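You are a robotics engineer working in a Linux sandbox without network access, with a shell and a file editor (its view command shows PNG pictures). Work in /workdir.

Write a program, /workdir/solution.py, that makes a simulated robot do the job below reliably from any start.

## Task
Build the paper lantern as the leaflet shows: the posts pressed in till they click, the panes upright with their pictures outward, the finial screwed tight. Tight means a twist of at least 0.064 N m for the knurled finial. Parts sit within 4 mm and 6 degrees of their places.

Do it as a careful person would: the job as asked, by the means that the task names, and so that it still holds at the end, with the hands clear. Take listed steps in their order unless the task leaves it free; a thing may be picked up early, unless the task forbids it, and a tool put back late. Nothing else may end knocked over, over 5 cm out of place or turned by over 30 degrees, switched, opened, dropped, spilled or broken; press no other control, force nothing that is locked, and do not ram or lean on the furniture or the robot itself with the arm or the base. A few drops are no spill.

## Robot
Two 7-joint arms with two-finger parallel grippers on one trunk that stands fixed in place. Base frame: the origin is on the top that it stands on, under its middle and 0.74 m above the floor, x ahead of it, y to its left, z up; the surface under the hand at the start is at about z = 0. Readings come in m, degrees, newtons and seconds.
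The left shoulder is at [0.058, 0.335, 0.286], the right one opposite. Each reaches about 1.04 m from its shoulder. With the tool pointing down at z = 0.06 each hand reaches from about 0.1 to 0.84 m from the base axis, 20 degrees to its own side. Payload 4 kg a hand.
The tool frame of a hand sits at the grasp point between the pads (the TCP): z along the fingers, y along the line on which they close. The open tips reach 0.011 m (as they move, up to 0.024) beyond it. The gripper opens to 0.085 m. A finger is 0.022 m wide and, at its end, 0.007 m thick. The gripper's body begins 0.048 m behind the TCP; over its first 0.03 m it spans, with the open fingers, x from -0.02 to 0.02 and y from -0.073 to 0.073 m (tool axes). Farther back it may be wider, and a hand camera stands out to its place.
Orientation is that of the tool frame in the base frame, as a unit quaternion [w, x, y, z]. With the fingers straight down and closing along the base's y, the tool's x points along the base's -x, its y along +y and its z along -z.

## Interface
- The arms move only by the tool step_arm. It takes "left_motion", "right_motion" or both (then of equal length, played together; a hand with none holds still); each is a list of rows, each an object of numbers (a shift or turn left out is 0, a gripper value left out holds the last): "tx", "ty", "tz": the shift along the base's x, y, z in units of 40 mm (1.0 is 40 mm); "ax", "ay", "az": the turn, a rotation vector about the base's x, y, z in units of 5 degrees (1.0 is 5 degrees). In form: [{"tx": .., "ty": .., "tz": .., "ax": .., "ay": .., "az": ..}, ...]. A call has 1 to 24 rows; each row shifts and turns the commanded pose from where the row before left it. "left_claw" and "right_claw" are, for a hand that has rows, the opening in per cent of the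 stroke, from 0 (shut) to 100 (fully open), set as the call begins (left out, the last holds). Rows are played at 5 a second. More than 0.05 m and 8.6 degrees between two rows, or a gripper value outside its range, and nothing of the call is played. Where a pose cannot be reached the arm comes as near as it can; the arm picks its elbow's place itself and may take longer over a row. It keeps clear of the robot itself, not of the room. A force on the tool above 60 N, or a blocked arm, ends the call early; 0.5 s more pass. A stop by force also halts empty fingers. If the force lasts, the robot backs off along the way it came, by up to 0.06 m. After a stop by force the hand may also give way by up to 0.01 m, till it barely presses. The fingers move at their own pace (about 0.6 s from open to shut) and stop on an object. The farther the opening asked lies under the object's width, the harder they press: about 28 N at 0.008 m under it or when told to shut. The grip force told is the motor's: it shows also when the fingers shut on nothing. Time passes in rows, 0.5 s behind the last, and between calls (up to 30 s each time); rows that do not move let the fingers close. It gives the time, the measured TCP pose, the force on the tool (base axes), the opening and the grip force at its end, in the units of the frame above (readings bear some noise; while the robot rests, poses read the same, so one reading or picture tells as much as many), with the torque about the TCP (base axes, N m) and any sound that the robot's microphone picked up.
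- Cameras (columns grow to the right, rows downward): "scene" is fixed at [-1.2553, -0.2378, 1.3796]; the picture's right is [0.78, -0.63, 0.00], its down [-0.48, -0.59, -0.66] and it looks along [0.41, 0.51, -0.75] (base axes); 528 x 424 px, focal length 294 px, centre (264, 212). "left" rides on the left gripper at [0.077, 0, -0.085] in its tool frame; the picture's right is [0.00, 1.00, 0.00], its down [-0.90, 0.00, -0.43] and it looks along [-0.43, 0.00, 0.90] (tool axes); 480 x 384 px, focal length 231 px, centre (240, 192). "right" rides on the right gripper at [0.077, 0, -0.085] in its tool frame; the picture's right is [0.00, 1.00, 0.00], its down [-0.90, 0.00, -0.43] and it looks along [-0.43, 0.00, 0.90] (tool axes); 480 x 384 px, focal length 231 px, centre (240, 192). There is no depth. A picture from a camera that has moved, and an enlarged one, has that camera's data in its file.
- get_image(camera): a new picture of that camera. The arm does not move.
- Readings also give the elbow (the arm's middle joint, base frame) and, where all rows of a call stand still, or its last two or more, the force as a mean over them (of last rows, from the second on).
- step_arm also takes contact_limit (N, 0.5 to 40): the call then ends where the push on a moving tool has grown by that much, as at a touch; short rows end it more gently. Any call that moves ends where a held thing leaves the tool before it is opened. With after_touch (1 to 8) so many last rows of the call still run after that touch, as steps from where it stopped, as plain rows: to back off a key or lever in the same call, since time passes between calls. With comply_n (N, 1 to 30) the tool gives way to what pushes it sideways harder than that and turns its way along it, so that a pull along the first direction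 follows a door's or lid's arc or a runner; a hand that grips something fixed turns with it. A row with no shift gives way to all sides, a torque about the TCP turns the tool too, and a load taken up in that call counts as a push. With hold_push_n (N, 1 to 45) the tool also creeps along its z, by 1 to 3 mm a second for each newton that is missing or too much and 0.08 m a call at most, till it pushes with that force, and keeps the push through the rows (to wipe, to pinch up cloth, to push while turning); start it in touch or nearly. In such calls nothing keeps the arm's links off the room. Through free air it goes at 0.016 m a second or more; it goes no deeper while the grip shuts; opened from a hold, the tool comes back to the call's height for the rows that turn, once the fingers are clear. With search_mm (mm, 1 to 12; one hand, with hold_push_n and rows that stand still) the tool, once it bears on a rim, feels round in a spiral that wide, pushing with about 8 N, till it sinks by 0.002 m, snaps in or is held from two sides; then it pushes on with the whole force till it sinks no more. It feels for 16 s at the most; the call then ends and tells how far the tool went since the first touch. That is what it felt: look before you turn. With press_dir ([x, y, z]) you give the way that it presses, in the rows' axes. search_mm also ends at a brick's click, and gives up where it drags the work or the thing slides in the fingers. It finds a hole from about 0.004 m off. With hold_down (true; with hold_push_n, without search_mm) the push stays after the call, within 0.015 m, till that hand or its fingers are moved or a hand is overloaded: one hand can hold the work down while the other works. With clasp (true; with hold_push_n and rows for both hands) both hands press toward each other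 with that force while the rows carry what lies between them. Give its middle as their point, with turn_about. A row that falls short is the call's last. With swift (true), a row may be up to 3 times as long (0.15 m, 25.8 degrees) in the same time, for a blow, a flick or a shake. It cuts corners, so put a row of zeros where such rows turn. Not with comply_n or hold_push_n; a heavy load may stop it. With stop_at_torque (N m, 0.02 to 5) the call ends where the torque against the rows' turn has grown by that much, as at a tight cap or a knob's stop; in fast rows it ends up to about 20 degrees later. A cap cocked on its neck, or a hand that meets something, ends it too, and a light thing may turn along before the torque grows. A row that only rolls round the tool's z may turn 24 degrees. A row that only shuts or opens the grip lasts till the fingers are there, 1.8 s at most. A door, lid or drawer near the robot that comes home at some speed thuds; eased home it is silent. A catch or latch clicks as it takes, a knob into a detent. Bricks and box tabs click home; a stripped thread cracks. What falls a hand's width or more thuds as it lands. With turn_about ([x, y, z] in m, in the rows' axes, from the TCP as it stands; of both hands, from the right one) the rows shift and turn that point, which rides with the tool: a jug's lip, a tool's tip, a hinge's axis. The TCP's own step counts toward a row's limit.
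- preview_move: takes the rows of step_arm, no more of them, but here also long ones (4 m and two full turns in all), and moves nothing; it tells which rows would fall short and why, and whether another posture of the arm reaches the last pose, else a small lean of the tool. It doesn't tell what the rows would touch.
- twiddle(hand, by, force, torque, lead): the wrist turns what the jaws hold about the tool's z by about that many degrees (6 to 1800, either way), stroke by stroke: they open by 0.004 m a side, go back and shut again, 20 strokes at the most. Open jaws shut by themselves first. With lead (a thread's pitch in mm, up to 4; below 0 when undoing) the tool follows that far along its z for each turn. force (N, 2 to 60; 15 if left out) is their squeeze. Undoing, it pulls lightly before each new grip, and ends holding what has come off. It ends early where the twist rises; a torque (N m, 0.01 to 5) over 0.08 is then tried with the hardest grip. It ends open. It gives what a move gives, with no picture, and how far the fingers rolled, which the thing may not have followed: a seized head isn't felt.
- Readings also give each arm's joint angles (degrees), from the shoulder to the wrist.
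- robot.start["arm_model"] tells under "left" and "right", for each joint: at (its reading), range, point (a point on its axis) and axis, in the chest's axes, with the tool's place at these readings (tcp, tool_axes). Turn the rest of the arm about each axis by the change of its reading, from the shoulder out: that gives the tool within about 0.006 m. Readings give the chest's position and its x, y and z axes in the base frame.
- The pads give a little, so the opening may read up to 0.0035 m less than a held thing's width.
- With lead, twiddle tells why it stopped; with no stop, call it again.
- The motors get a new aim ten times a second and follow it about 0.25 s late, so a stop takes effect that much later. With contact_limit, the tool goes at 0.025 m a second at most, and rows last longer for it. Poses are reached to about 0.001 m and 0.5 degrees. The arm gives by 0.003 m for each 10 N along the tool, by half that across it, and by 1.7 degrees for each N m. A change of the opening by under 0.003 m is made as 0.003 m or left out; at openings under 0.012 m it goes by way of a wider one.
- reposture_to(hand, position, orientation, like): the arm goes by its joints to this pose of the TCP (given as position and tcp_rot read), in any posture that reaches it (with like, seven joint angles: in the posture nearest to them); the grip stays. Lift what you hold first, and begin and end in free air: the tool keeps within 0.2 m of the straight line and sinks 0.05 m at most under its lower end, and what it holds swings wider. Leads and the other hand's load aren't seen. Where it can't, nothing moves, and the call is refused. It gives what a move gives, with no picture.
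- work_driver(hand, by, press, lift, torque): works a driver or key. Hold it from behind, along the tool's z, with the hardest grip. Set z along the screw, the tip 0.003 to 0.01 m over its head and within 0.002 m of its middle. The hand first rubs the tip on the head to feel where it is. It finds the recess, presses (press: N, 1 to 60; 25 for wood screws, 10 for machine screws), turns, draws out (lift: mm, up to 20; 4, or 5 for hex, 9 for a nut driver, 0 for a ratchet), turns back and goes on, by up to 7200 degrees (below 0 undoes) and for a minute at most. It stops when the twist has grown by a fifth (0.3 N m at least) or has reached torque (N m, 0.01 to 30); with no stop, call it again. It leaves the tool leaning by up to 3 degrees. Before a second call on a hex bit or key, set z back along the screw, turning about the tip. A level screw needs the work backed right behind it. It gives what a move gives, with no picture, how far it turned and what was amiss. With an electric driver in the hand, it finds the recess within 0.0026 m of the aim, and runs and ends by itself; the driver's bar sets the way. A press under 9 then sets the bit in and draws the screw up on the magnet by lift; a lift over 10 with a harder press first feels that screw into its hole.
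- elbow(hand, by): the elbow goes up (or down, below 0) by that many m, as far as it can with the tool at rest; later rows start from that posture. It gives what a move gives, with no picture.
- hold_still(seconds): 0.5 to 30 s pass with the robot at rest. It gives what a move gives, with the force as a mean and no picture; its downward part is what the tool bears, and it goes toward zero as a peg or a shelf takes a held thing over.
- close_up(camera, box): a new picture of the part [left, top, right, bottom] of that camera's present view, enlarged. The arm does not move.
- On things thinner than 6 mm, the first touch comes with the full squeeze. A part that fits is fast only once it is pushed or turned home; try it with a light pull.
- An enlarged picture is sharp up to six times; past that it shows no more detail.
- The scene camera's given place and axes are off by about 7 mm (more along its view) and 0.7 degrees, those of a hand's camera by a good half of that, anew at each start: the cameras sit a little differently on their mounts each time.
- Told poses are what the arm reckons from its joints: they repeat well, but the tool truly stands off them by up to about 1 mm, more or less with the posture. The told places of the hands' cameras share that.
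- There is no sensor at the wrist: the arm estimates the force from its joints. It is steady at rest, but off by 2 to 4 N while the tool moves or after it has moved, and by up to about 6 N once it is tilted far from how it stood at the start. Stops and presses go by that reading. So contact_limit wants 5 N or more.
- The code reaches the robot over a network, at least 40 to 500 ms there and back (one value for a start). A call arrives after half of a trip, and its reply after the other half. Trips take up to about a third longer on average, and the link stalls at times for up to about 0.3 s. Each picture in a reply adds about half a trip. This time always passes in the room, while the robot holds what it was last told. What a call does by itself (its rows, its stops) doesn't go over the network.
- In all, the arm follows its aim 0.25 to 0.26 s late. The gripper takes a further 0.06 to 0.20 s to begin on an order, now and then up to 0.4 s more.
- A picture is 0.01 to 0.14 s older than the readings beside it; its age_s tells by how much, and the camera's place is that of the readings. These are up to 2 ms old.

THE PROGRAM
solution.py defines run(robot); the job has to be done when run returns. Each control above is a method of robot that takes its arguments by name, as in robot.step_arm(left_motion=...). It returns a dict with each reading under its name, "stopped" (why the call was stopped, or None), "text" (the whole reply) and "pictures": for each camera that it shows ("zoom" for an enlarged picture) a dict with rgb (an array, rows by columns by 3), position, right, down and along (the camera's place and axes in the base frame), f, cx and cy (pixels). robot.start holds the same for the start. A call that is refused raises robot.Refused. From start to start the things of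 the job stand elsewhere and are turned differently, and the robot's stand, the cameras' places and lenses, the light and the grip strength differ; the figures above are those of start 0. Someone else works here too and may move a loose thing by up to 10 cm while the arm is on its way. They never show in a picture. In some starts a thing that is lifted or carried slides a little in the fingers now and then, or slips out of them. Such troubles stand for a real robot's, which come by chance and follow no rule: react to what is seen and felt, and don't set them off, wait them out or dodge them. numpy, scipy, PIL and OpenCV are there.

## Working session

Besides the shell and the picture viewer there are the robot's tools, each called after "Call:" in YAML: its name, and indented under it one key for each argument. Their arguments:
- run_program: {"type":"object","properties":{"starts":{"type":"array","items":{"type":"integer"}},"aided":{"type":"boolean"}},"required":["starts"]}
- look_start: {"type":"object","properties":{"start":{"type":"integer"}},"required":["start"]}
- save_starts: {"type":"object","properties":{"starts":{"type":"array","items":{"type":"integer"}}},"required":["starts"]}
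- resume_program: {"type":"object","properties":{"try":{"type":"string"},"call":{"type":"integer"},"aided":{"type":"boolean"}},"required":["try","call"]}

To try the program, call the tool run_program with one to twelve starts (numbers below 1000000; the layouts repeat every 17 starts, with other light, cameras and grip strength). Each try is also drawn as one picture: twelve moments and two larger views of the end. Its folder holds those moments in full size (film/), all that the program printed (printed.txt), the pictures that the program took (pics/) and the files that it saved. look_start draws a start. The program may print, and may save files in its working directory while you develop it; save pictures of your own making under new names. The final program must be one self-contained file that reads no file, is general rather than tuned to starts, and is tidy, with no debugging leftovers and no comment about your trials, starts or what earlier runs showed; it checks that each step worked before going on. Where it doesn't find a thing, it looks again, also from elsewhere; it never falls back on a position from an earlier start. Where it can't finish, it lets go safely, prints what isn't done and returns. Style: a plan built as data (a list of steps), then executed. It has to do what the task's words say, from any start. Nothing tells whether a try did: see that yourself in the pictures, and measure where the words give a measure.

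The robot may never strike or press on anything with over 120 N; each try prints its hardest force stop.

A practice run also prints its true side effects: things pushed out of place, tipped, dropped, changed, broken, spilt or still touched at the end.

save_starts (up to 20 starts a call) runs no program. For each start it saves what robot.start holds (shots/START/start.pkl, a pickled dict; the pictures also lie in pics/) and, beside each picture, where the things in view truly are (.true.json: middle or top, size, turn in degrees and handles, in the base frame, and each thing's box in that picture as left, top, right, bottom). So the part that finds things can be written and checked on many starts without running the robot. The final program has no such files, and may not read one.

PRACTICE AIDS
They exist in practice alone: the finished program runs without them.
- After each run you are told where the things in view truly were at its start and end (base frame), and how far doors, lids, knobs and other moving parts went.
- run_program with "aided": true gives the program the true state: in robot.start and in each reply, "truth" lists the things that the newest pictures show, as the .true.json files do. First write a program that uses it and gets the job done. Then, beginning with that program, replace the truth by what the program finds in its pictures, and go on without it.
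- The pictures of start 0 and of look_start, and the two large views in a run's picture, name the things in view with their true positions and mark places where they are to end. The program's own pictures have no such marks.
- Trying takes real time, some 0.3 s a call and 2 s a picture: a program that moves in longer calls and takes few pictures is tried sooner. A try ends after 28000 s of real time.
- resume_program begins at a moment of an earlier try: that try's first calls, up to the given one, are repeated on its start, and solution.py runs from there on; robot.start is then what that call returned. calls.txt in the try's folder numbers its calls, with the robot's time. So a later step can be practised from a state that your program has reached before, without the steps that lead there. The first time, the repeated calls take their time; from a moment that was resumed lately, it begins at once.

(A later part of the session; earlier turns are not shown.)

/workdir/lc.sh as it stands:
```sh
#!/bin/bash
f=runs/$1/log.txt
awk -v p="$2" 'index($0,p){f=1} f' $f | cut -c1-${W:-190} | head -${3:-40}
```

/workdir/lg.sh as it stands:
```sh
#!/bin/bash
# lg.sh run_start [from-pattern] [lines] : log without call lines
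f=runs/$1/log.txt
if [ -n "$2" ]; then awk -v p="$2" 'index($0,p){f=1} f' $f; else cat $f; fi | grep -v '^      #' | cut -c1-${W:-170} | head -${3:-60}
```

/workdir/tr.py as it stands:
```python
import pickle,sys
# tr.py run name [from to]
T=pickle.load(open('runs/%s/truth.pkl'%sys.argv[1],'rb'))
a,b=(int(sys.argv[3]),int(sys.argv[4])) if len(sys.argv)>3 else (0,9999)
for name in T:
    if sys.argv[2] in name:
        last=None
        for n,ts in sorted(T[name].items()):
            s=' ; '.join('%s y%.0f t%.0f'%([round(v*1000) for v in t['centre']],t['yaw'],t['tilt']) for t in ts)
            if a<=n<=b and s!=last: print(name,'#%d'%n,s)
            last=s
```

Call:
run_program:
  starts: [149,138,124,153,139,157,143,144]
  aided: true

```text
start 149: the program ran to its end; ended at 1021 s after 482 calls; force stops 0; side effects: none; picture: runs/020_start149/film.png
truly, at the start (base frame, m): battery tea light middle [0.37, 0.046, 0.019], turned -123.0 degrees; star pane middle [0.259, 0.411, 0.058], turned -107.0 degrees; tree pane middle [0.154, 0.321, 0.058], turned -107.0 degrees; moon pane middle [0.187, 0.432, 0.058], turned -107.0 degrees; house pane middle [0.231, 0.298, 0.058], turned -107.0 degrees; lantern roof middle [0.334, -0.174, 0.029], turned -88.0 degrees; grooved post middle [0.157, -0.019, 0.069], turned -118.0 degrees; grooved post middle [0.21, -0.047, 0.069], turned -118.0 degrees; grooved post middle [0.129, -0.072, 0.069], turned -118.0 degrees; grooved post middle [0.182, -0.1, 0.069], turned -118.0 degrees; knurled finial middle [0.379, 0.119, 0.012], turned -10.0 degrees; leaflet middle [0.554, 0.08, 0.133], turned -90.0 degrees; lantern base middle [0.25, 0.1, 0.013], turned -90.0 degrees; folded pink t-shirt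 middle [0.489, 0.435, 0.031], turned 91.0 degrees; folded pink t-shirt middle [0.49, 0.443, 0.01], turned 89.0 degrees; post rack middle [0.169, -0.06, 0.011], turned -118.0 degrees
truly, at the end (base frame, m): battery tea light middle [0.25, 0.101, 0.039], turned -124.0 degrees; star pane middle [0.205, 0.101, 0.078], turned -90.0 degrees; tree pane middle [0.25, 0.055, 0.078], turned 0.0 degrees; moon pane middle [0.249, 0.145, 0.078], turned -180.0 degrees; house pane middle [0.295, 0.1, 0.078], turned 90.0 degrees; lantern roof middle [0.25, 0.1, 0.153], turned -89.0 degrees; grooved post middle [0.294, 0.145, 0.073], turned -91.0 degrees; grooved post middle [0.204, 0.145, 0.073], turned -90.0 degrees; grooved post middle [0.294, 0.055, 0.073], turned -90.0 degrees; grooved post middle [0.204, 0.055, 0.073], turned -90.0 degrees; knurled finial middle [0.25, 0.1, 0.188], turned -71.0 degrees; teal pen cap middle [0.451, -0.574, 0.036], turned 90.0 degrees; leaflet middle [0.246, -0.785, 0.133], turned 90.0 degrees; folded pink t-shirt middle [0.489, 0.435, 0.031], turned 91.0 degrees; brass ring middle [0.51, -0.574, 0.016], turned 90.0 degrees; peg board middle [0.48, -0.6, 0.012], turned 90.0 degrees
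The lantern is built.

start 138: the program ran to its end; ended at 1009 s after 478 calls; force stops 0; side effects: none; picture: runs/020_start138/film.png
truly, at the start (base frame, m): battery tea light middle [0.421, -0.313, 0.019], turned 31.0 degrees; star pane middle [0.301, 0.34, 0.058], turned -75.0 degrees; tree pane middle [0.26, 0.208, 0.058], turned -75.0 degrees; moon pane middle [0.23, 0.32, 0.058], turned -75.0 degrees; house pane middle [0.337, 0.229, 0.058], turned -75.0 degrees; lantern roof middle [0.405, -0.2, 0.029], turned -90.0 degrees; grooved post middle [0.196, -0.26, 0.069], turned -67.0 degrees; grooved post middle [0.251, -0.236, 0.069], turned -67.0 degrees; knurled finial middle [0.43, 0.017, 0.012], turned 55.0 degrees; leaflet middle [0.604, -0.02, 0.133], turned -90.0 degrees; folded pink t-shirt middle [0.539, 0.335, 0.031], turned 91.0 degrees; folded pink t-shirt middle [0.54, 0.344, 0.01], turned 89.0 degrees; teal pen cap middle [0.501, -0.674, 0.036], turned 90.0 degrees; lantern base middle [0.3, 0.0, 0.013], turned -90.0 degrees; brass ring middle [0.56, -0.674, 0.016], turned 90.0 degrees; post rack middle [0.236, -0.275, 0.011], turned -67.0 degrees
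truly, at the end (base frame, m): battery tea light middle [0.301, 0.002, 0.039], turned 28.0 degrees; star pane middle [0.255, -0.001, 0.078], turned -90.0 degrees; tree pane middle [0.299, -0.045, 0.078], turned 0.0 degrees; moon pane middle [0.301, 0.046, 0.078], turned 180.0 degrees; house pane middle [0.345, 0.0, 0.078], turned 90.0 degrees; lantern roof middle [0.301, 0.001, 0.153], turned -90.0 degrees; grooved post middle [0.345, 0.045, 0.073], turned -90.0 degrees; grooved post middle [0.345, -0.045, 0.073], turned -90.0 degrees; grooved post middle [0.255, -0.045, 0.073], turned 0.0 degrees; grooved post middle [0.255, 0.045, 0.073], turned -90.0 degrees; knurled finial middle [0.301, 0.001, 0.188], turned -131.0 degrees; teal pen cap middle [0.501, -0.674, 0.036], turned 90.0 degrees; pink t-shirt middle [0.528, 0.684, 0.03], its own corners (two of the hem, then the upper outer ends) [[0.563, 0.672, 0.002], [0.554, 0.614, 0.002], [0.573, 0.651, 0.023], [0.494, 0.683, 0.002]], the middle of its top edge [0.496, 0.62, 0.002], 21% lying open
The lantern is built.

start 124: the program ran to its end; ended at 981 s after 485 calls; force stops 0; side effects: none; picture: runs/020_start124/film.png
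truly, at the start (base frame, m): battery tea light middle [0.253, -0.354, 0.019], turned -79.0 degrees; tree pane middle [0.186, 0.202, 0.058], turned -101.0 degrees; lantern roof middle [0.417, -0.19, 0.029], turned 179.0 degrees; grooved post middle [0.218, -0.247, 0.069], turned -122.0 degrees; grooved post middle [0.269, -0.279, 0.069], turned -122.0 degrees; leaflet middle [0.593, -0.025, 0.133], turned -90.0 degrees; teal pen cap middle [0.501, -0.674, 0.036], turned 90.0 degrees; brass ring middle [0.56, -0.674, 0.016], turned 90.0 degrees; peg board middle [0.53, -0.7, 0.012], turned 90.0 degrees; folded pink t-shirt middle [0.539, 0.335, 0.031], turned 91.0 degrees; lantern base middle [0.3, 0.0, 0.013], turned -90.0 degrees; folded pink t-shirt middle [0.54, 0.343, 0.01], turned 89.0 degrees; post rack middle [0.26, -0.237, 0.011], turned -122.0 degrees
truly, at the end (base frame, m): battery tea light middle [0.301, 0.0, 0.039], turned -108.0 degrees; star pane middle [0.255, 0.0, 0.078], turned -90.0 degrees; tree pane middle [0.3, -0.045, 0.078], turned 0.0 degrees; moon pane middle [0.3, 0.045, 0.078], turned -180.0 degrees; house pane middle [0.344, 0.001, 0.078], turned 90.0 degrees; lantern roof middle [0.3, 0.0, 0.153], turned -180.0 degrees; grooved post middle [0.255, 0.045, 0.073], turned -90.0 degrees; grooved post middle [0.345, -0.045, 0.073], turned -90.0 degrees; grooved post middle [0.255, -0.045, 0.073], turned -89.0 degrees; grooved post middle [0.345, 0.045, 0.073], turned 0.0 degrees; knurled finial middle [0.3, 0.0, 0.188], turned -73.0 degrees; teal pen cap middle [0.501, -0.674, 0.036], turned 90.0 degrees; pink t-shirt middle [0.529, 0.683, 0.03], its own corners (two of the hem, then the upper outer ends) [[0.564, 0.672, 0.002],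 [0.554, 0.614, 0.002], [0.573, 0.651, 0.023], [0.494, 0.683, 0.002]], the middle of its top edge [0.496, 0.62, 0.002], 21% lying open
The lantern is built.

start 153: the program ran to its end; ended at 901 s after 469 calls; force stops 0; side effects: none; picture: runs/020_start153/film.png
truly, at the start (base frame, m): battery tea light middle [0.337, 0.007, 0.019], turned 74.0 degrees; star pane middle [0.427, 0.345, 0.058], turned -157.0 degrees; tree pane middle [0.291, 0.368, 0.058], turned -157.0 degrees; moon pane middle [0.398, 0.413, 0.058], turned -157.0 degrees; house pane middle [0.323, 0.294, 0.058], turned -157.0 degrees; lantern roof middle [0.211, -0.069, 0.029], turned -117.0 degrees; grooved post middle [0.075, 0.158, 0.069], turned -120.0 degrees; grooved post middle [0.127, 0.128, 0.069], turned -120.0 degrees; grooved post middle [0.045, 0.106, 0.069], turned -120.0 degrees; grooved post middle [0.097, 0.076, 0.069], turned -120.0 degrees; knurled finial middle [0.209, -0.229, 0.012], turned 171.0 degrees; leaflet middle [0.483, -0.088, 0.133], turned -135.0 degrees; lantern base middle [0.283, 0.141, 0.013], turned -135.0 degrees; pane rack middle [0.359, 0.356, 0.011], turned -157.0 degrees; post rack middle [0.086, 0.117, 0.011], turned -120.0 degrees
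truly, at the end (base frame, m): battery tea light middle [0.284, 0.142, 0.039], turned 119.0 degrees; star pane middle [0.252, 0.173, 0.078], turned -135.0 degrees; tree pane middle [0.252, 0.109, 0.078], turned -45.0 degrees; moon pane middle [0.314, 0.173, 0.078], turned 135.0 degrees; house pane middle [0.315, 0.109, 0.078], turned 45.0 degrees; lantern roof middle [0.283, 0.141, 0.153], turned -134.0 degrees; grooved post middle [0.283, 0.205, 0.073], turned -135.0 degrees; grooved post middle [0.219, 0.141, 0.073], turned -135.0 degrees; grooved post middle [0.283, 0.078, 0.073], turned -135.0 degrees; grooved post middle [0.347, 0.141, 0.073], turned -135.0 degrees; knurled finial middle [0.283, 0.141, 0.188], turned 46.0 degrees
The lantern is built.

start 139: the program ran to its end; ended at 2943 s after 2052 calls; force stops 0; side effects: none; picture: runs/020_start139/film.png
truly, at the start (base frame, m): star pane middle [0.365, 0.336, 0.058], turned -94.0 degrees; tree pane middle [0.284, 0.225, 0.058], turned -94.0 degrees; moon pane middle [0.291, 0.341, 0.058], turned -94.0 degrees; house pane middle [0.364, 0.22, 0.058], turned -94.0 degrees; lantern roof middle [0.366, -0.213, 0.029], turned -105.0 degrees; grooved post middle [0.177, -0.227, 0.069], turned -103.0 degrees; grooved post middle [0.235, -0.241, 0.069], turned -103.0 degrees; grooved post middle [0.163, -0.286, 0.069], turned -103.0 degrees; grooved post middle [0.222, -0.299, 0.069], turned -103.0 degrees; knurled finial middle [0.407, -0.074, 0.012], turned -117.0 degrees; leaflet middle [0.604, -0.02, 0.133], turned -90.0 degrees; lantern base middle [0.3, 0.0, 0.013], turned -90.0 degrees; post rack middle [0.199, -0.263, 0.011], turned -103.0 degrees; pane rack middle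 [0.324, 0.28, 0.011], turned -94.0 degrees; folded pink t-shirt middle [0.539, 0.335, 0.031], turned 91.0 degrees; folded pink t-shirt middle [0.54, 0.344, 0.01], turned 89.0 degrees
truly, at the end (base frame, m): tree pane middle [0.3, -0.045, 0.078], turned 0.0 degrees; moon pane middle [0.301, 0.044, 0.078], turned 180.0 degrees; lantern roof middle [0.299, -0.001, 0.153], turned -90.0 degrees; grooved post middle [0.255, 0.045, 0.073], turned -89.0 degrees; grooved post middle [0.255, -0.045, 0.073], turned -90.0 degrees; grooved post middle [0.345, 0.045, 0.073], turned -179.0 degrees; grooved post middle [0.345, -0.045, 0.073], turned -89.0 degrees; knurled finial middle [0.391, 0.462, 0.01], turned 138.0 degrees; teal pen cap middle [0.501, -0.674, 0.036], turned 90.0 degrees; pink t-shirt middle [0.528, 0.684, 0.03], its own corners (two of the hem, then the upper outer ends) [[0.563, 0.672, 0.002], [0.554, 0.614, 0.002], [0.573, 0.651, 0.023], [0.494, 0.683, 0.002]], the middle of its top edge [0.496, 0.62, 0.002], 21% lying open
putting on the roof: the roof has left the fingers
putting on the finial: the finial has left the fingers
putting on the finial: the finial is nowhere to be seen
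putting on the finial: the finial is nowhere to be seen
putting on the finial: the fingers do not get around the finial
putting on the finial: the finial is nowhere to be seen
Not done: putting on the finial; screwing the finial tight; standing clear

start 157: the program ran to its end; ended at 690 s after 354 calls; force stops 0; side effects: none; picture: runs/020_start157/film.png
truly, at the start (base frame, m): battery tea light middle [0.424, -0.031, 0.019], turned 100.0 degrees; star pane middle [0.246, 0.296, 0.058], turned -85.0 degrees; tree pane middle [0.182, 0.174, 0.058], turned -85.0 degrees; moon pane middle [0.172, 0.289, 0.058], turned -85.0 degrees; house pane middle [0.262, 0.181, 0.058], turned -85.0 degrees; lantern roof middle [0.414, -0.256, 0.029], turned -87.0 degrees; grooved post middle [0.239, -0.281, 0.069], turned -83.0 degrees; grooved post middle [0.299, -0.274, 0.069], turned -83.0 degrees; grooved post middle [0.246, -0.34, 0.069], turned -83.0 degrees; grooved post middle [0.306, -0.333, 0.069], turned -83.0 degrees; leaflet middle [0.604, -0.02, 0.133], turned -90.0 degrees; post rack middle [0.272, -0.307, 0.011], turned -83.0 degrees; lantern base middle [0.3, 0.0, 0.013], turned -90.0 degrees; folded pink t-shirt middle [0.539, 0.335, 0.031], turned 91.0 degrees; folded pink t-shirt middle [0.54, 0.344, 0.01], turned 89.0 degrees; pane rack middle [0.214, 0.235, 0.011], turned -85.0 degrees
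truly, at the end (base frame, m): battery tea light middle [0.301, 0.0, 0.039], turned 100.0 degrees; star pane middle [0.246, 0.296, 0.058], turned -85.0 degrees; tree pane middle [0.183, 0.174, 0.058], turned -85.0 degrees; moon pane middle [0.322, -0.138, 0.001], turned -51.0 degrees; house pane middle [0.346, 0.0, 0.078], turned 90.0 degrees; lantern roof middle [0.414, -0.256, 0.029], turned -87.0 degrees; grooved post middle [0.345, 0.045, 0.073], turned -90.0 degrees; grooved post middle [0.255, -0.045, 0.073], turned -89.0 degrees; grooved post middle [0.255, 0.045, 0.073], turned -89.0 degrees; grooved post middle [0.345, -0.045, 0.073], turned -89.0 degrees; teal pen cap middle [0.501, -0.674, 0.036], turned 90.0 degrees; pink t-shirt middle [0.528, 0.684, 0.03], its own corners (two of the hem, then the upper outer ends) [[0.563, 0.672, 0.002], [0.554, 0.614, 0.002], [0.573, 0.651, 0.023], [0.494, 0.683, 0.002]], the middle of its top edge [0.496, 0.62, 0.002], 21% lying open
sliding in the moon pane: the moon pane has left the fingers
sliding in the moon pane: the moon pane does not sit in its place
sliding in the moon pane: no hand can take the moon pane where it is
sliding in the moon pane: no hand can take the moon pane where it is
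sliding in the moon pane: no hand can take the moon pane where it is
Not done: sliding in the moon pane; sliding in the tree pane; sliding in the star pane; putting on the roof; putting on the finial; screwing the finial tight; standing clear

start 143: the program ran to its end; ended at 1045 s after 469 calls; force stops 0; side effects: none; picture: runs/020_start143/film.png
truly, at the start (base frame, m): battery tea light middle [0.38, -0.123, 0.019], turned 150.0 degrees; star pane middle [0.278, 0.317, 0.058], turned -58.0 degrees; tree pane middle [0.276, 0.179, 0.058], turned -58.0 degrees; moon pane middle [0.215, 0.278, 0.058], turned -58.0 degrees; house pane middle [0.344, 0.221, 0.058], turned -58.0 degrees; lantern roof middle [0.424, -0.25, 0.029], turned -83.0 degrees; grooved post middle [0.253, -0.238, 0.069], turned -107.0 degrees; grooved post middle [0.31, -0.256, 0.069], turned -107.0 degrees; grooved post middle [0.235, -0.295, 0.069], turned -107.0 degrees; grooved post middle [0.292, -0.313, 0.069], turned -107.0 degrees; leaflet middle [0.604, -0.02, 0.133], turned -90.0 degrees; lantern base middle [0.3, 0.0, 0.013], turned -90.0 degrees; post rack middle [0.272, -0.275, 0.011], turned -107.0 degrees; pane rack middle [0.277, 0.248, 0.011], turned -58.0 degrees; folded pink t-shirt middle [0.539, 0.335, 0.031], turned 91.0 degrees; folded pink t-shirt middle [0.54, 0.344, 0.01], turned 89.0 degrees
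truly, at the end (base frame, m): battery tea light middle [0.301, 0.0, 0.039], turned -179.0 degrees; star pane middle [0.255, 0.0, 0.078], turned -90.0 degrees; tree pane middle [0.3, -0.045, 0.078], turned 0.0 degrees; moon pane middle [0.3, 0.046, 0.078], turned -180.0 degrees; house pane middle [0.345, 0.0, 0.078], turned 90.0 degrees; lantern roof middle [0.3, 0.0, 0.153], turned -89.0 degrees; grooved post middle [0.255, 0.045, 0.073], turned -90.0 degrees; grooved post middle [0.255, -0.045, 0.073], turned -89.0 degrees; grooved post middle [0.345, -0.045, 0.073], turned -90.0 degrees; grooved post middle [0.345, 0.045, 0.073], turned -90.0 degrees; knurled finial middle [0.3, 0.0, 0.188], turned 46.0 degrees; teal pen cap middle [0.501, -0.674, 0.036], turned 90.0 degrees; pink t-shirt middle [0.528, 0.684, 0.03], its own corners (two of the hem, then the upper outer ends) [[0.563, 0.672, 0.002], [0.554, 0.614, 0.002], [0.573, 0.651, 0.023], [0.494, 0.683, 0.002]], the middle of its top edge [0.496, 0.62, 0.002], 21% lying open
pressing in post 1: the post has left the fingers
The lantern is built.

start 144: the program ran to its end; ended at 617 s after 382 calls; force stops 0; side effects: lantern light broken; picture: runs/020_start144/film.png
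truly, at the start (base frame, m): battery tea light middle [0.323, -0.302, 0.019], turned -164.0 degrees; star pane middle [0.355, 0.394, 0.058], turned -108.0 degrees; tree pane middle [0.249, 0.306, 0.058], turned -108.0 degrees; moon pane middle [0.284, 0.417, 0.058], turned -108.0 degrees; house pane middle [0.325, 0.282, 0.058], turned -108.0 degrees; lantern roof middle [0.422, -0.115, 0.029], turned -88.0 degrees; grooved post middle [0.249, -0.11, 0.069], turned -83.0 degrees; grooved post middle [0.309, -0.103, 0.069], turned -83.0 degrees; grooved post middle [0.256, -0.17, 0.069], turned -83.0 degrees; grooved post middle [0.315, -0.163, 0.069], turned -83.0 degrees; knurled finial middle [0.32, -0.016, 0.012], turned 34.0 degrees; leaflet middle [0.604, 0.08, 0.133], turned -90.0 degrees; post rack middle [0.282, -0.137, 0.011], turned -83.0 degrees; folded pink t-shirt middle [0.539, 0.435, 0.031], turned 91.0 degrees; folded pink t-shirt middle [0.54, 0.443, 0.01], turned 89.0 degrees; lantern base middle [0.3, 0.1, 0.013], turned -90.0 degrees
truly, at the end (base frame, m): battery tea light middle [0.32, -0.302, 0.019], turned -165.0 degrees; star pane middle [0.355, 0.394, 0.058], turned -108.0 degrees; tree pane middle [0.249, 0.306, 0.058], turned -108.0 degrees; moon pane middle [0.284, 0.417, 0.058], turned -108.0 degrees; house pane middle [0.325, 0.282, 0.058], turned -108.0 degrees; lantern roof middle [0.422, -0.115, 0.029], turned -88.0 degrees; grooved post middle [0.255, 0.145, 0.073], turned -90.0 degrees; grooved post middle [0.255, 0.055, 0.073], turned -90.0 degrees; grooved post middle [0.345, 0.145, 0.073], turned -90.0 degrees; grooved post middle [0.345, 0.055, 0.073], turned -90.0 degrees; knurled finial middle [0.411, 0.272, 0.016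], turned -144.0 degrees; teal pen cap middle [0.501, -0.574, 0.036], turned 90.0 degrees; leaflet middle [0.296, -0.785, 0.133], turned 90.0 degrees; peg board middle [0.53, -0.6, 0.012], turned 90.0 degrees; folded pink t-shirt middle [0.539, 0.435, 0.031], turned 91.0 degrees; brass ring middle [0.56, -0.574, 0.016], turned 90.0 degrees
standing the finial up: the finial has left the fingers
setting in the tea light: the fingers missed the tea light
setting in the tea light: the fingers missed the tea light
setting in the tea light: the fingers missed the tea light
setting in the tea light: the fingers missed the tea light
setting in the tea light: the fingers missed the tea light
Not done: setting in the tea light; finding the panes; sliding in the house pane; sliding in the moon pane; sliding in the tree pane; sliding in the star pane; putting on the roof; putting on the finial; screwing the finial tight; standing clear
```

```bash
cd /workdir; W=240 ./lc.sh 020_start144 'STEP setting in the tea' 34; python3 tr.py 020_start144 'tea light' 230 400 | head -20
```

```text
STEP setting in the tea light t397 call 248
   grasp tea light left pick (320.0 -290.0 30.0|y-90.0 t180.0) strain 0.51 place (299.6 101.6 51.2|y-89.9 t179.7) strain 0.50
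      #250 t405.0 step r n24  P[365.7, -546.2, 410.5] F[0.0, -1.3, 1.7] w32.1 J6,9,49,81,-6,92,-40 
      #251 t406.0 step r n2  P[369.7, -570.9, 419.8] F[-1.6, -2.3, 1.0] w32.1 J2,12,51,76,-8,95,-42 
      #253 t410.2 step l n17 {'left_claw': 70.6} P[320.8, -289.8, 100.4] F[-1.1, 1.3, 1.1] w60.3 J55,66,-43,43,40,80,7 
   fit052 t410 tea light 0.98 (322.2 -301.7 0.1|y0.0 t0.0) | tea l[2.2,-11.7,0.1,0,0,0] cpu0.1
   grasp tea light left pick (322.2 -301.7 30.1|y-90.0 t180.0) strain 0.66 place (299.6 101.6 51.2|y-89.9 t179.7) strain 0.50
      #256 t414.2 step l n2 {'left_claw': 70.6} P[322.5, -301.7, 100.5] F[1.3, 1.5, 0.1] w60.3 J56,68,-43,38,40,82,9 
   fit053 t414 tea light 0.98 (322.0 -301.6 0.2|y0.0 t0.0) | tea l[-0.2,0.1,0.1,0,0,0] cpu0.1
      #258 t415.6 step l n3  P[322.0, -301.4, 75.2] F[0.7, 2.7, 2.1] w60.3 J56,70,-42,39,40,80,8 
      #259 t418.1 step l n10 {'contact_limit': 9.0} P[321.9, -301.1, 30.5] F[-0.9, 1.3, 1.8] w60.3 J56,73,-41,41,40,76,7 
   home_in [ 0.1 -0.5 -0.3] -> [ 0.1 -0.5 -0.3] ang 0.23
   fit054 t418 tea light 0.97 (322.2 -301.5 0.5|y0.0 t0.0) | tea l[0.2,0.1,0.3,0,0,0] cpu0.1
      #261 t420.4 step l n4 {'left_claw': 0.0} P[322.0, -301.2, 31.0] F[-1.2, 1.4, 2.8] w33.6 J56,73,-41,41,40,76,8 
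      #262 t422.2 step l n4 {'left_claw': 70.6} P[321.9, -301.4, 31.1] F[-1.3, 1.4, 1.6] w60.3 J56,73,-41,41,40,76,8 
      #263 t423.8 step l n5  P[322.5, -301.3, 101.0] F[-0.7, 1.0, -0.1] w60.3 J57,68,-41,37,38,83,10 
   TROUBLE t424 the fingers missed the tea light
      #264 t425.7 step l n7  P[321.8, -301.0, 184.4] F[0.9, 0.5, -0.6] w60.3 J60,65,-41,26,36,95,13 
      #266 t431.5 step l n24  P[366.9, 536.1, 410.1] F[2.1, 1.2, -0.3] w60.3 J-30,7,3,80,1,92,-50 
      #267 t432.5 step l n2  P[369.3, 571.3, 419.6] F[1.4, 1.9, 1.2] w60.3 J-35,10,2,75,1,94,-53 
      #269 t434.5 step r n6 {'right_claw': 100.0} P[305.2, -383.2, 296.2] F[-2.7, -1.5, 1.5] w85.3 J22,-9,30,116,4,72,-94 
      #272 t438.0 step r n13 {'right_claw': 100.0} P[406.8, -302.1, 295.7] F[-2.5, -1.3, -0.3] w85.3 J27,6,25,102,-2,72,-1 
   search tea light (320.2 -301.5 0.0|y0.0 t0.0) 0.64
   search tea light (317.1 -303.7 18.9|y25.6 t90.0) 0.50
      #275 t441.0 step r n5 {'right_claw': 100.0} P[353.1, -304.4, 128.8] F[0.4, -2.7, 2.0] w85.3 J23,23,25,119,-12,52,10 
      #278 t444.6 step r n13 {'right_claw': 100.0} P[316.7, -268.9, 129.1] F[-0.5, -1.9, 1.1] w85.3 J31,14,6,133,17,38,61 
   search tea light (320.2 -303.5 0.0|y0.0 t0.0) 0.47
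   fit055 t445 tea light 0.59 (321.7 -301.9 -0.2|y0.0 t0.0) | tea l[1.6,1.6,-0.2,0,0,0] cpu0.1
   search tea light (315.2 -301.5 18.9|y0.0 t90.0) 0.46
   fit056 t445 tea light 0.23 (320.1 -305.4 18.9|y10.2 t90.0) | tea l[4.6,-0.5,-0.1,0,0,10.2] cpu0.1
   grasp tea light left pick (321.7 -301.9 29.8|y-90.0 t180.0) strain 0.66 place (299.6 101.6 51.2|y-89.9 t179.7) strain 0.50
      #281 t453.5 step r n24  P[368.1, -557.5, 407.2] F[-1.1, -1.1, -0.5] w85.3 J2,10,47,80,-6,92,-38 
      #282 t454.5 step r n2  P[369.8, -569.2, 419.1] F[-1.2, -2.9, 1.1] w85.3 J1,11,48,76,-7,94,-44 
      #284 t460.7 step l n24 {'left_claw': 70.6} P[324.1, -266.4, 112.8] F[-0.5, 0.9, -0.1] w60.3 J52,63,-43,49,38,78,-1 
battery tea light #261 [322, -302, 19] y-164 t0
battery tea light #290 [321, -302, 19] y-165 t0
battery tea light #319 [320, -302, 19] y-165 t0
```

```bash
cd /workdir && W=220 ./lc.sh 020_start157 'STEP sliding in the moon' 36; python3 tr.py 020_start157 'moon' 290 400 | head -20
```

```text
STEP sliding in the moon pane t549 call 280
   grasp moon pane right pick (177.4 287.6 104.3|y94.4 t164.2) strain 0.00 place (297.9 45.3 126.8|y0.4 t165.1) strain 0.00
      #282 t557.3 step l n24  P[368.9, 546.4, 409.5] F[-1.0, -0.4, -0.5] w15.8 J15,11,62,81,-8,92,-37 
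      #283 t558.6 step l n2  P[370.0, 569.4, 418.6] F[-1.2, -0.8, -1.1] w15.8 J10,14,64,77,-12,95,-39 
      #284 t562.5 repo l n0 {'hand': 'left', 'position': [0.37, 0.57, 0.42], 'orientation': [-0.0123407149398269, 0.7069990853988242, 0.7069990853988243, 0.0123407149398269], 'like': [-35.888939675483954, 9.4219883634263
      #286 t566.5 step r n13 {'right_claw': 28.7} P[185.1, 270.5, 172.9] F[-0.1, -0.3, 1.4] w24.8 J57,43,-30,77,14,52,10 
   fit060 t566 moon pane 0.93 (170.5 289.0 5.0|y5.3 t3.4) | moon [0.3,-0.7,0,0,-1.3,-0.4] cpu0.0
      #288 t568.8 step r n3  P[180.4, 275.6, 148.6] F[-0.3, 0.2, 1.5] w24.8 J59,44,-28,79,16,48,8 
      #289 t571.9 step r n10 {'contact_limit': 9.0} P[176.5, 286.5, 104.6] F[0.7, -0.8, 1.9] w24.8 J61,48,-27,79,17,43,7 
   home_in [ 0.2  0.3 -0.2] -> [ 0.2  0.3 -0.2] ang 0.34
   fit061 t572 moon pane 0.93 (170.6 288.8 5.0|y5.4 t3.4) | moon [0,-0.3,0,0,0,0.1] cpu0.0
      #291 t574.8 step r n4 {'right_claw': 0.0} P[176.2, 286.4, 104.9] F[0.1, -0.6, 2.1] w2.5 J61,48,-27,79,17,43,6 
      #292 t576.7 step r n5  P[170.1, 286.4, 135.6] F[0.5, -0.6, 1.0] w2.5 J64,45,-24,79,18,46,4 
      #293 t579.3 step r n6  P[170.0, 285.8, 360.4] F[0.1, -0.4, 0.5] w2.5 J66,36,-28,51,14,81,8 
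      #294 t582.5 repo r n0 {'hand': 'right', 'position': [0.37, -0.57, 0.42], 'orientation': [-0.0123407149398269, -0.7069990853988242, 0.7069990853988243, -0.0123407149398269], 'like': [-35.67073386408004, 10.008099398
      #296 t585.3 step r n7  P[295.1, 50.4, 269.0] F[0.3, 0.2, 1.1] w0.0 J56,18,-16,96,21,64,-78 
   TROUBLE t585 the moon pane has left the fingers
   fit062 t585 moon pane 0.05 (301.6 44.7 27.4|y-90.7 t0.9) base 0.93  post 0.86  post 0.91  post 0.81  post 0.88  | base[1.3,-0.5,-0.3,0,-0.1,-0.2] View[-0.1,0.6,-1.0,0.2,0,-0.1] moon [0,0.1,0.5,-0.7,-0.3,-0.9] cpu0.3
      #300 t591.5 step r n16  P[370.2, -571.2, 420.6] F[-1.0, -0.5, 1.1] w0.0 J-3,11,44,76,-6,94,-45 
      #302 t595.7 step l n13 {'left_claw': 100.0} P[403.1, 128.2, 228.5] F[-2.1, 2.9, -2.5] w85.0 J-1,28,-23,93,-11,74,-57 
      #305 t602.8 step l n24 {'left_claw': 100.0} P[249.6, 63.9, 253.2] F[0.8, -1.0, -0.5] w85.0 J13,22,-70,107,32,76,41 
      #306 t605.1 step l n7 {'left_claw': 100.0} P[211.3, 47.7, 259.3] F[0.3, -1.9, 0.0] w85.0 J2,24,-91,113,37,72,74 
   fit063 t605 moon pane 0.36 (301.0 45.7 28.1|y-89.2 t0.7) base 0.75  post 0.89  post 0.86  post 0.92  post 0.93  | base[0.8,1.4,-0.6,0.1,0,0] View[0.5,0.8,-1.0,0,-0.1,0] moon [-0.1,-0.8,1.5,-0.6,0.1,0.4] cpu0.3
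      #309 t608.4 step l n3 {'left_claw': 100.0} P[200.6, 2.2, 301.4] F[-0.4, 0.8, -0.8] w85.0 J10,31,-87,98,31,82,78 
      #312 t613.1 step l n13 {'left_claw': 100.0} P[316.0, -99.1, 302.2] F[-1.1, 0.9, 0.1] w85.0 J33,34,-48,71,25,85,1 
   search base (300.6 4.3 0.0|y0.0 t0.0) 0.56
      #315 t616.4 step l n3 {'left_claw': 100.0} P[305.8, -36.2, 265.0] F[-0.8, 2.1, 0.6] w85.0 J19,25,-52,93,20,67,5 
      #318 t621.2 step l n13 {'left_claw': 100.0} P[339.8, 16.2, 264.9] F[0.1, -0.1, -1.0] w85.0 J32,18,-26,95,14,68,-82 
   fit064 t621 base 0.82 (300.8 0.8 -0.1|y0.4 t0.0) | base[0.2,-3.5,-0.1,0,0,0.4] cpu0.1
      #321 t624.1 step l n3 {'left_claw': 100.0} P[384.8, 74.1, 257.0] F[-0.2, 0.6, -2.9] w85.0 J13,24,-28,90,2,74,-60 
      #324 t631.2 step l n24 {'left_claw': 100.0} P[218.8, 50.2, 257.2] F[-0.5, -0.1, -0.6] w85.0 J4,22,-85,112,34,71,71 
      #325 t632.6 step l n2 {'left_claw': 100.0} P[212.3, 49.4, 256.7] F[-0.4, -0.6, -0.4] w85.0 J2,23,-89,113,36,71,76 
   fit065 t633 moon pane 0.46 (301.5 46.2 21.7|y-89.8 t0.6) base 0.70  post 0.84  post 0.86  post 0.87  post 0.92  | base[1.0,0.2,0.7,0,-0.1,0] View[0.4,0.2,-0.9,0,-0.1,0] moon [0.1,0.2,-4.9,-0.3,-0.4,-0.3] cpu0.3
   TROUBLE t633 the moon pane does not sit in its place
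      #328 t636.9 step l n9 {'left_claw': 100.0} P[154.4, 133.9, 260.2] F[0.2, 0.6, -1.9] w85.0 J-21,8,-101,118,16,73,33 
      #331 t641.5 step l n13 {'left_claw': 100.0} P[326.0, 193.4, 260.4] F[-1.2, 1.9, -0.9] w85.0 J-15,18,-52,103,11,78,-21 
moon pane #291 [173, 289, 58] y-85 t4
moon pane #292 [169, 289, 88] y-85 t0
moon pane #293 [169, 289, 313] y-85 t0
moon pane #294 [322, -138, 1] y-51 t90
```

```bash
cd /workdir && grep '#294 ' runs/020_start157/log.txt | cut -c300-800; grep -n -E '^ ?29[34] ' runs/020_start157/calls.txt | cut -c1-200; for d in runs/0{12,15,16,17,19,20}_*; do awk -v d=$d '/STEP setting in the tea/{f=1} /STEP finding the panes/{f=0} f&&/claw.: 0.0/{match($0,/ w[0-9.]+/); printf "%s%s ", substr(d,15), substr($0,RSTART,RLENGTH); exit}' $d/log.txt 2>/dev/null; done; echo; grep -h -E 'heard' runs/020_start144/log.txt | cut -c1-30,120-330 | tail -4
```

```text
[457.7, -96.2, 433.0] F[-0.7, -2.0, 0.5] w0.0 J26,15,-9,67,6,90,-23 heard: thud, thud | stopped (right hand): the held thing left the tool; the commanded pose is now the measured one
293:293 579.3 s step_arm
294:294 582.5 s reposture_to
121 w37.2 127 w36.0 136 w36.7 140 w36.7 147 w36.7 151 w36.7 137 w37.2 138 w36.8 142 w36.6 147 w36.7 149 w37.2 151 w36.7 124 w37.1 138 w36.8 139 w37.4 143 w37.2 144 w33.6 149 w37.2 153 w35.6 157 w36.7 
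      #153 t243.7 step l n8 {' heard: snap
      #185 t293.1 step r n8 {'eard: snap
      #215 t343.9 step l n8 {' heard: snap
      #245 t392.1 step r n8 {'eard: snap
```

```bash
cd /workdir && W=170 ./lg.sh 020_start139 'STEP putting on the roof' 44; python3 tr.py 020_start139 'finial' 400 700 | tail -12; python3 tr.py 020_start139 'roof' 390 470 | head
```

```text
STEP putting on the roof t603 call 388
   grasp roof left pick (367.3 -205.8 56.5|y-105.8 t180.0) strain 0.00 place (299.5 0.7 181.6|y-89.8 t179.9) strain 0.00
   fit071 t611 roof 0.98 (365.2 -213.0 0.2|y75.1 t0.0) | roof[-2.1,-7.2,0.2,0,0,0.8] cpu0.0
   home_in [0.5 0.1 0.5] -> [0.5 0.1 0.5] ang 0.29
   fit072 t615 roof 0.97 (365.2 -212.6 0.8|y75.1 t0.0) | roof[0,0.4,0.6,0,0,0.1] cpu0.1
   TROUBLE t621 the roof has left the fingers
   search roof (348.1 -166.0 0.0|y0.0 t0.0) 0.71
   search roof (335.6 -210.7 61.8|y85.9 t90.0) 0.48
   search roof (348.1 -162.2 0.0|y0.0 t0.0) 0.67
   fit073 t647 roof 0.95 (350.0 -164.2 0.0|y-1.9 t0.0) | roof[2.0,-2.0,0,0,0,-1.9] cpu0.1
   search roof (309.0 -136.4 61.8|y-4.5 t90.0) 0.27
   fit074 t647 roof 0.14 (297.8 -133.1 61.6|y-1.8 t90.0) | roof[-11.1,4.6,-0.2,0,0,2.7] cpu0.1
   grasp roof left pick (350.0 -164.2 56.5|y-91.9 t180.0) strain 0.00 place (299.5 0.7 181.6|y-89.8 t179.9) strain 0.00
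   fit075 t660 roof 0.98 (349.2 -165.4 0.4|y-1.8 t0.0) | roof[-0.8,-1.2,0.4,0,0,0.1] cpu0.1
   home_in [-0.1  0.5 -0.1] -> [-0.1  0.5 -0.1] ang 0.35
   fit076 t665 roof 0.98 (349.2 -165.1 0.8|y-1.7 t0.0) | roof[0,0.3,0.5,0,0,0.1] cpu0.1
   fit077 t671 base 0.88 (299.9 -0.3 1.1|y0.5 t0.1) post 0.00  post 0.79  post 0.00  post 0.76  | base[0.1,-0.9,0,0,0,0.2] cpu0.1
   meas078 t678 roof 0.86 (300.0 -0.2 149.3|y0.3 t0.5) 0.95/0.68/0.72/0.93/0.26 inhand [-0.5, 0.4, -0.9] [0.1, 0.2, -0.1] base (299.9 0.1 1.2|y0.4 t0.2) views 2
   home_in [-0.1 -0.2  0.2] -> [-0.1 -0.2  0.2] ang 0.39
   fit079 t687 roof 0.92 (299.2 -0.6 125.1|y0.7 t0.3) base 0.50  post 0.89  post 0.85  post 0.00  post 0.86  | base[0.2,0.4,-0.6,0,0,-0.1] View[-0.8,-0.5,0.9,0.1,0.1,0] r
STEP putting on the finial t687 call 442
   grasp finial left pick (380.4 528.4 26.3|y-30.0 t180.0) strain 0.51 place (299.0 -0.3 205.3|y-29.3 t179.7) strain 0.00
   fit080 t696 finial 0.74 (380.2 528.5 0.0|y0.0 t0.0) | finia[-0.2,0.2,-0.2,0,0,0] cpu0.0
   home_in [-0.5  0.7  0.1] -> [-0.5  0.4 -0.3] ang 0.21
   fit081 t701 finial 0.84 (379.0 529.4 0.0|y0.0 t0.0) | finia[-1.2,0.9,0,0,0,0] cpu0.0
   TROUBLE t706 the finial has left the fingers
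   search finial (384.7 461.3 0.0|y0.0 t0.0) 0.70
   search finial (379.2 450.3 11.6|y43.6 t90.0) 0.76
   search finial (384.7 461.3 0.0|y0.0 t0.0) 0.45
   fit082 t721 finial 0.35 (385.4 456.5 0.2|y0.0 t0.0) | finia[0.7,-4.8,0.2,0,0,0] cpu0.1
   search finial (377.2 450.3 11.6|y43.6 t90.0) 0.74
   fit083 t721 finial 0.41 (377.8 454.4 11.7|y23.9 t90.0) | finia[3.6,-0.4,0,0,0,-19.7] cpu0.1
   search finial (388.7 463.3 0.0|y0.0 t0.0) 0.23
   search finial (379.2 450.3 11.6|y43.6 t90.0) 0.20
   search finial (384.7 461.3 0.0|y0.0 t0.0) 0.47
   fit084 t728 finial 0.41 (385.7 457.2 0.3|y0.0 t0.0) | finia[1.0,-4.0,0.3,0,0,0] cpu0.1
   search finial (377.2 450.3 11.6|y43.6 t90.0) 0.73
   fit085 t728 finial 0.42 (377.5 454.7 11.6|y24.8 t90.0) | finia[3.2,0.1,-0.1,0,0,-18.8] cpu0.1
   search finial (388.7 463.3 0.0|y0.0 t0.0) 0.23
   search finial (379.2 450.3 11.6|y43.6 t90.0) 0.20
   search finial (384.7 461.3 0.0|y0.0 t0.0) 0.45
   fit086 t735 finial 0.42 (386.2 456.9 0.2|y0.0 t0.0) | finia[1.5,-4.4,0.2,0,0,0] cpu0.1
   search finial (377.2 450.3 11.6|y43.6 t90.0) 0.71
   fit087 t735 finial 0.43 (378.1 454.4 11.6|y24.8 t90.0) | finia[3.9,-0.2,0,0,0,-18.8] cpu0.1
knurled finial #452 [381, 529, 16] y122 t0
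knurled finial #453 [380, 529, 47] y122 t0
knurled finial #454 [380, 529, 46] y122 t0
knurled finial #455 [391, 462, 10] y138 t121
lantern roof #397 [365, -213, 29] y-105 t0
lantern roof #398 [365, -213, 59] y-105 t0
lantern roof #400 [349, -165, 29] y-92 t0
lantern roof #427 [349, -166, 59] y-92 t0
lantern roof #429 [300, 2, 197] y-90 t0
lantern roof #431 [300, 0, 176] y-90 t0
lantern roof #432 [300, 0, 177] y-90 t0
lantern roof #437 [300, 0, 163] y-90 t0
lantern roof #438 [299, -1, 153] y-90 t0
```

```bash
cd /workdir && grep -H -E 'left the tool' runs/*/log.txt | sed -E 's/runs.//; s/.log.txt: +//; s/\{.*\}//; s/F\[.*\] w/w/; s/J[-0-9,]+//; s/stopped.*//' | cut -c1-150; grep -c 'left the fingers' runs/0{15,16,17,19,20}_*/log.txt | grep -v ':0' | tr '\n' ' '; ls -d runs/0{12,15,16,17,19,20}_* | sed 's/.*start//' | sort -u | wc -l; W=200 ./lc.sh 020_start139 'fit072' 7;  W=200 ./lc.sh 020_start139 'fit081' 8
```

```text
015_start121#110 t172.9 step l n4  P[360.9, 570.3, 60.6] w0.0  68 
016_start120#249 t404.5 step l n13  P[345.0, 54.1, 281.4] w0.0  heard: thud | 
016_start121#163 t272.0 step l n4  P[196.5, -259.1, 164.5] w0.0  
016_start134#172 t292.7 step r n4  P[313.4, -390.9, 165.4] w0.0  
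017_start140#226 t370.8 step r n24  P[263.3, -44.7, 170.1] w0.0  
019_start149#220 t376.6 step l n4  P[205.7, 54.8, 161.1] w0.0  
020_start139#400 t620.9 step l n9  P[329.3, -94.8, 221.9] w0.0  heard: thud | 
020_start139#455 t706.2 step l n13  P[354.7, 363.2, 115.1] w0.0  
020_start143#122 t243.0 step r n4  P[352.3, 45.2, 170.6] w0.0  
020_start144#92 t153.9 step r n5  P[519.8, -377.1, 56.4] w0.0  
020_start157#294 t582.5 repo r n0  P[457.7, -96.2, 433.0] w0.0  heard: thud, thud | 
runs/015_start121/log.txt:1 runs/016_start120/log.txt:1 runs/016_start121/log.txt:1 runs/016_start134/log.txt:1 runs/017_start140/log.txt:1 runs/019_start149/log.txt:1 runs/020_start139/log.txt:2 runs/020_start143/log.txt:1 runs/020_start144/log.txt:1 runs/020_start157/log.txt:1 38
   fit072 t615 roof 0.97 (365.2 -212.6 0.8|y75.1 t0.0) | roof[0,0.4,0.6,0,0,0.1] cpu0.1
      #397 t617.1 step l n4 {'left_claw': 0.0} P[365.1, -213.1, 56.6] F[0.2, -1.8, 1.8] w31.8 J41,65,-49,62,47,71,18 
      #398 t618.8 step l n5  P[365.0, -212.9, 86.8] F[-1.5, -3.3, -2.4] w31.8 J41,63,-50,61,45,74,19 
      #400 t620.9 step l n9  P[329.3, -94.8, 221.9] F[0.0, -1.2, -0.1] w0.0 J27,42,-58,81,36,76,11 heard: thud | stopped in row 6 (left hand): the held thing left the tool; the commanded pose is now t
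   TROUBLE t621 the roof has left the fingers
      #402 t626.8 step l n24  P[366.9, 543.8, 411.6] F[-1.8, -1.7, -2.1] w0.0 J-49,8,-18,79,4,92,-52 
      #403 t627.8 step l n2  P[369.1, 570.5, 419.2] F[-1.5, -1.3, -0.4] w0.0 J-49,11,-16,74,4,94,-56 
   fit081 t701 finial 0.84 (379.0 529.4 0.0|y0.0 t0.0) | finia[-1.2,0.9,0,0,0,0] cpu0.0
      #452 t702.9 step l n4 {'left_claw': 0.0} P[380.6, 529.0, 26.4] F[-1.7, -2.8, 0.3] w23.7 J-58,44,-38,118,48,34,16 
      #453 t704.5 step l n5  P[380.3, 528.7, 56.6] F[-1.9, -0.7, -1.3] w23.7 J-61,40,-42,118,44,38,20 
      #455 t706.2 step l n13  P[354.7, 363.2, 115.1] F[-1.2, 0.7, 0.1] w0.0 J-45,26,-51,128,33,39,1 stopped in row 4 (left hand): the held thing left the tool; the commanded pose is now the measured o
   TROUBLE t706 the finial has left the fingers
      #456 t708.1 step l n6  P[354.5, 363.1, 185.0] F[-0.5, 0.4, 0.3] w0.0 J-57,17,-61,122,20,51,14 
      #458 t710.2 step l n5 {'left_claw': 100.0} P[429.5, 300.9, 291.2] F[0.1, -1.1, -0.3] w84.7 J-43,20,-64,97,19,75,15 
      #461 t714.1 step l n13 {'left_claw': 100.0} P[403.1, 447.6, 291.1] F[-0.7, -1.0, 0.9] w84.7 J-52,12,-40,99,8,72,-50 
```

```bash
cd /workdir && cat > solution.py <<'EOF'
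def run(robot):
    def grip(mm):
        r=robot.step_arm(left_motion=[{"tx":0.0}]*4,left_claw=mm/0.85)
        print(mm,r['left_grip_width'],r['left_grasp_force'],r['left_wrist_force'],[l for l in r['text'].split('\n') if 'heard' in l])
    for mm in (42,38,42,37,42,36,42,35,42): grip(mm)
EOF
for d in runs/020_*; do echo -n "$d "; grep -E "claw.: 0.0" $d/log.txt | grep -oE ' w[0-9.]+' | tr -d '\n'; echo; done; sed -n 258,262p runs/020_start144/calls.txt
```

```text
runs/020_start124  w23.7 w23.2 w17.9 w17.9 w17.9 w17.9 w0.0 w37.1 w37.1 w2.4 w2.4 w2.4 w2.4 w32.0 w22.7
runs/020_start138  w23.6 w23.2 w18.0 w18.0 w18.0 w18.0 w0.0 w36.8 w2.4 w2.4 w2.4 w2.4 w32.0 w23.2
runs/020_start139  w23.7 w18.1 w18.1 w18.1 w18.1 w37.4 w2.2 w2.2 w2.2 w2.2 w31.8 w31.8 w23.7
runs/020_start143  w23.5 w22.7 w18.0 w0.0 w18.0 w18.0 w18.0 w37.2 w2.5 w2.5 w2.5 w2.5 w32.0 w22.7
runs/020_start144  w23.7 w23.2 w23.7 w18.1 w18.1 w18.1 w18.1 w33.6 w33.6 w33.2 w33.2 w33.2
runs/020_start149  w23.6 w23.2 w18.1 w18.1 w18.1 w18.1 w37.2 w2.5 w2.5 w2.5 w2.5 w2.5 w31.9 w23.2
runs/020_start153  w23.8 w18.2 w18.2 w18.2 w18.2 w35.6 w2.3 w2.3 w2.3 w2.3 w32.0 w23.8
runs/020_start157  w23.8 w23.0 w18.0 w18.0 w18.0 w18.0 w36.7 w2.5 w2.5
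258 415.6 s step_arm
259 418.1 s step_arm
260 418.2 s close_up
261 420.4 s step_arm
262 422.2 s step_arm
```

Call:
resume_program:
  try: "020_start144"
  call: 260
  aided: true

```text
start 144: the program ran to its end; ended at 433 s after 9 calls; force stops 0; side effects: none; picture: runs/021_start144/film.png
truly, at the start (base frame, m): battery tea light middle [0.323, -0.302, 0.019], turned -164.0 degrees; star pane middle [0.355, 0.394, 0.058], turned -108.0 degrees; tree pane middle [0.249, 0.306, 0.058], turned -108.0 degrees; moon pane middle [0.284, 0.417, 0.058], turned -108.0 degrees; house pane middle [0.325, 0.282, 0.058], turned -108.0 degrees; lantern roof middle [0.422, -0.115, 0.029], turned -88.0 degrees; grooved post middle [0.249, -0.11, 0.069], turned -83.0 degrees; grooved post middle [0.309, -0.103, 0.069], turned -83.0 degrees; grooved post middle [0.256, -0.17, 0.069], turned -83.0 degrees; grooved post middle [0.315, -0.163, 0.069], turned -83.0 degrees; knurled finial middle [0.32, -0.016, 0.012], turned 34.0 degrees; leaflet middle [0.604, 0.08, 0.133], turned -90.0 degrees; post rack middle [0.282, -0.137, 0.011], turned -83.0 degrees; folded pink t-shirt middle [0.539, 0.435, 0.031], turned 91.0 degrees; folded pink t-shirt middle [0.54, 0.443, 0.01], turned 89.0 degrees; lantern base middle [0.3, 0.1, 0.013], turned -90.0 degrees
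truly, at the end (base frame, m): battery tea light middle [0.322, -0.302, 0.019], turned -164.0 degrees; star pane middle [0.355, 0.394, 0.058], turned -108.0 degrees; tree pane middle [0.249, 0.306, 0.058], turned -108.0 degrees; moon pane middle [0.284, 0.417, 0.058], turned -108.0 degrees; house pane middle [0.325, 0.282, 0.058], turned -108.0 degrees; lantern roof middle [0.422, -0.115, 0.029], turned -88.0 degrees; grooved post middle [0.255, 0.055, 0.073], turned -90.0 degrees; grooved post middle [0.345, 0.055, 0.073], turned -90.0 degrees; knurled finial middle [0.411, 0.272, 0.016], turned -144.0 degrees; post rack middle [0.282, -0.137, 0.011], turned -83.0 degrees; teal pen cap middle [0.501, -0.574, 0.036], turned 90.0 degrees; brass ring middle [0.56, -0.574, 0.016], turned 90.0 degrees; peg board middle [0.53, -0.6, 0.012], turned 90.0 degrees; lantern base middle [0.3, 0.1, 0.013], turned -90.0 degrees; leaflet middle [0.296, -0.785, 0.133], turned 90.0 degrees
42 0.0424 0.0 [-1.0, 1.4, 1.6] []
38 0.0384 0.0 [-1.0, 1.3, 1.8] []
42 0.0424 0.1 [-1.0, 1.3, 1.8] []
37 0.0377 0.9 [-0.9, 1.3, 1.7] []
42 0.0424 0.0 [-0.8, 1.4, 1.8] []
36 0.0368 0.2 [-1.0, 1.3, 1.7] []
42 0.0424 0.0 [-1.0, 1.3, 1.7] []
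35 0.036 2.2 [-0.8, 1.3, 1.7] []
42 0.0424 0.1 [-0.8, 1.2, 1.9] []
```

```bash
cd /workdir && cat > solution.py <<'EOF'
def run(robot):
    h='left' if robot.start['left_position'][2]<robot.start['right_position'][2] else 'right'
    def grip(mm):
        r=robot.step_arm(**{h+'_motion':[{"tx":0.0}]*4,h+'_claw':mm/0.85})
        if mm<40: print(mm,r[h+'_grip_width'],r[h+'_grasp_force'],r[h+'_position'],[l for l in r['text'].split('\n') if 'heard' in l])
    for mm in (42,35,42,34,42,33,42,32,42,31,42): grip(mm)
EOF
for s in 139 153; do awk '/STEP setting in the tea/{f=1} f&&/claw.: 0.0/{print; exit}' runs/020_start$s/log.txt | cut -c1-130; done
```

```text
      #237 t360.1 step r n4 {'right_claw': 0.0} P[122.9, 57.0, 30.4] F[0.9, -0.1, 2.1] w37.4 J66,39,-20,116,26,29,-106 
      #238 t344.0 step r n4 {'right_claw': 0.0} P[336.9, 7.6, 30.4] F[-1.7, 0.7, -0.8] w35.6 J32,44,-28,107,33,37,-80 
```

Call:
resume_program:
  try: "020_start144"
  call: 260

```text
start 144: the program ran to its end; ended at 437 s after 11 calls; force stops 0; side effects: none; picture: runs/022_start144/film.png
truly, at the start (base frame, m): battery tea light middle [0.323, -0.302, 0.019], turned -164.0 degrees; star pane middle [0.355, 0.394, 0.058], turned -108.0 degrees; tree pane middle [0.249, 0.306, 0.058], turned -108.0 degrees; moon pane middle [0.284, 0.417, 0.058], turned -108.0 degrees; house pane middle [0.325, 0.282, 0.058], turned -108.0 degrees; lantern roof middle [0.422, -0.115, 0.029], turned -88.0 degrees; grooved post middle [0.249, -0.11, 0.069], turned -83.0 degrees; grooved post middle [0.309, -0.103, 0.069], turned -83.0 degrees; grooved post middle [0.256, -0.17, 0.069], turned -83.0 degrees; grooved post middle [0.315, -0.163, 0.069], turned -83.0 degrees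; knurled finial middle [0.32, -0.016, 0.012], turned 34.0 degrees; leaflet middle [0.604, 0.08, 0.133], turned -90.0 degrees; post rack middle [0.282, -0.137, 0.011], turned -83.0 degrees; folded pink t-shirt middle [0.539, 0.435, 0.031], turned 91.0 degrees; folded pink t-shirt middle [0.54, 0.443, 0.01], turned 89.0 degrees; lantern base middle [0.3, 0.1, 0.013], turned -90.0 degrees
truly, at the end (base frame, m): battery tea light middle [0.322, -0.302, 0.019], turned -164.0 degrees; star pane middle [0.355, 0.394, 0.058], turned -108.0 degrees; tree pane middle [0.249, 0.306, 0.058], turned -108.0 degrees; moon pane middle [0.284, 0.417, 0.058], turned -108.0 degrees; house pane middle [0.325, 0.282, 0.058], turned -108.0 degrees; lantern roof middle [0.422, -0.115, 0.029], turned -88.0 degrees; grooved post middle [0.255, 0.055, 0.073], turned -90.0 degrees; grooved post middle [0.345, 0.055, 0.073], turned -90.0 degrees; knurled finial middle [0.411, 0.272, 0.016], turned -144.0 degrees; post rack middle [0.282, -0.137, 0.011], turned -83.0 degrees; teal pen cap middle [0.501, -0.574, 0.036], turned 90.0 degrees; brass ring middle [0.56, -0.574, 0.016], turned 90.0 degrees; peg board middle [0.53, -0.6, 0.012], turned 90.0 degrees; lantern base middle [0.3, 0.1, 0.013], turned -90.0 degrees; leaflet middle [0.296, -0.785, 0.133], turned 90.0 degrees
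35 0.0372 4.9 [0.322, -0.3013, 0.0305] []
34 0.0372 10.5 [0.3219, -0.3013, 0.0305] []
33 0.0372 14.8 [0.3219, -0.3013, 0.0306] []
32 0.0372 17.7 [0.3219, -0.3013, 0.0307] []
31 0.0372 21.8 [0.3219, -0.3014, 0.0308] []
```

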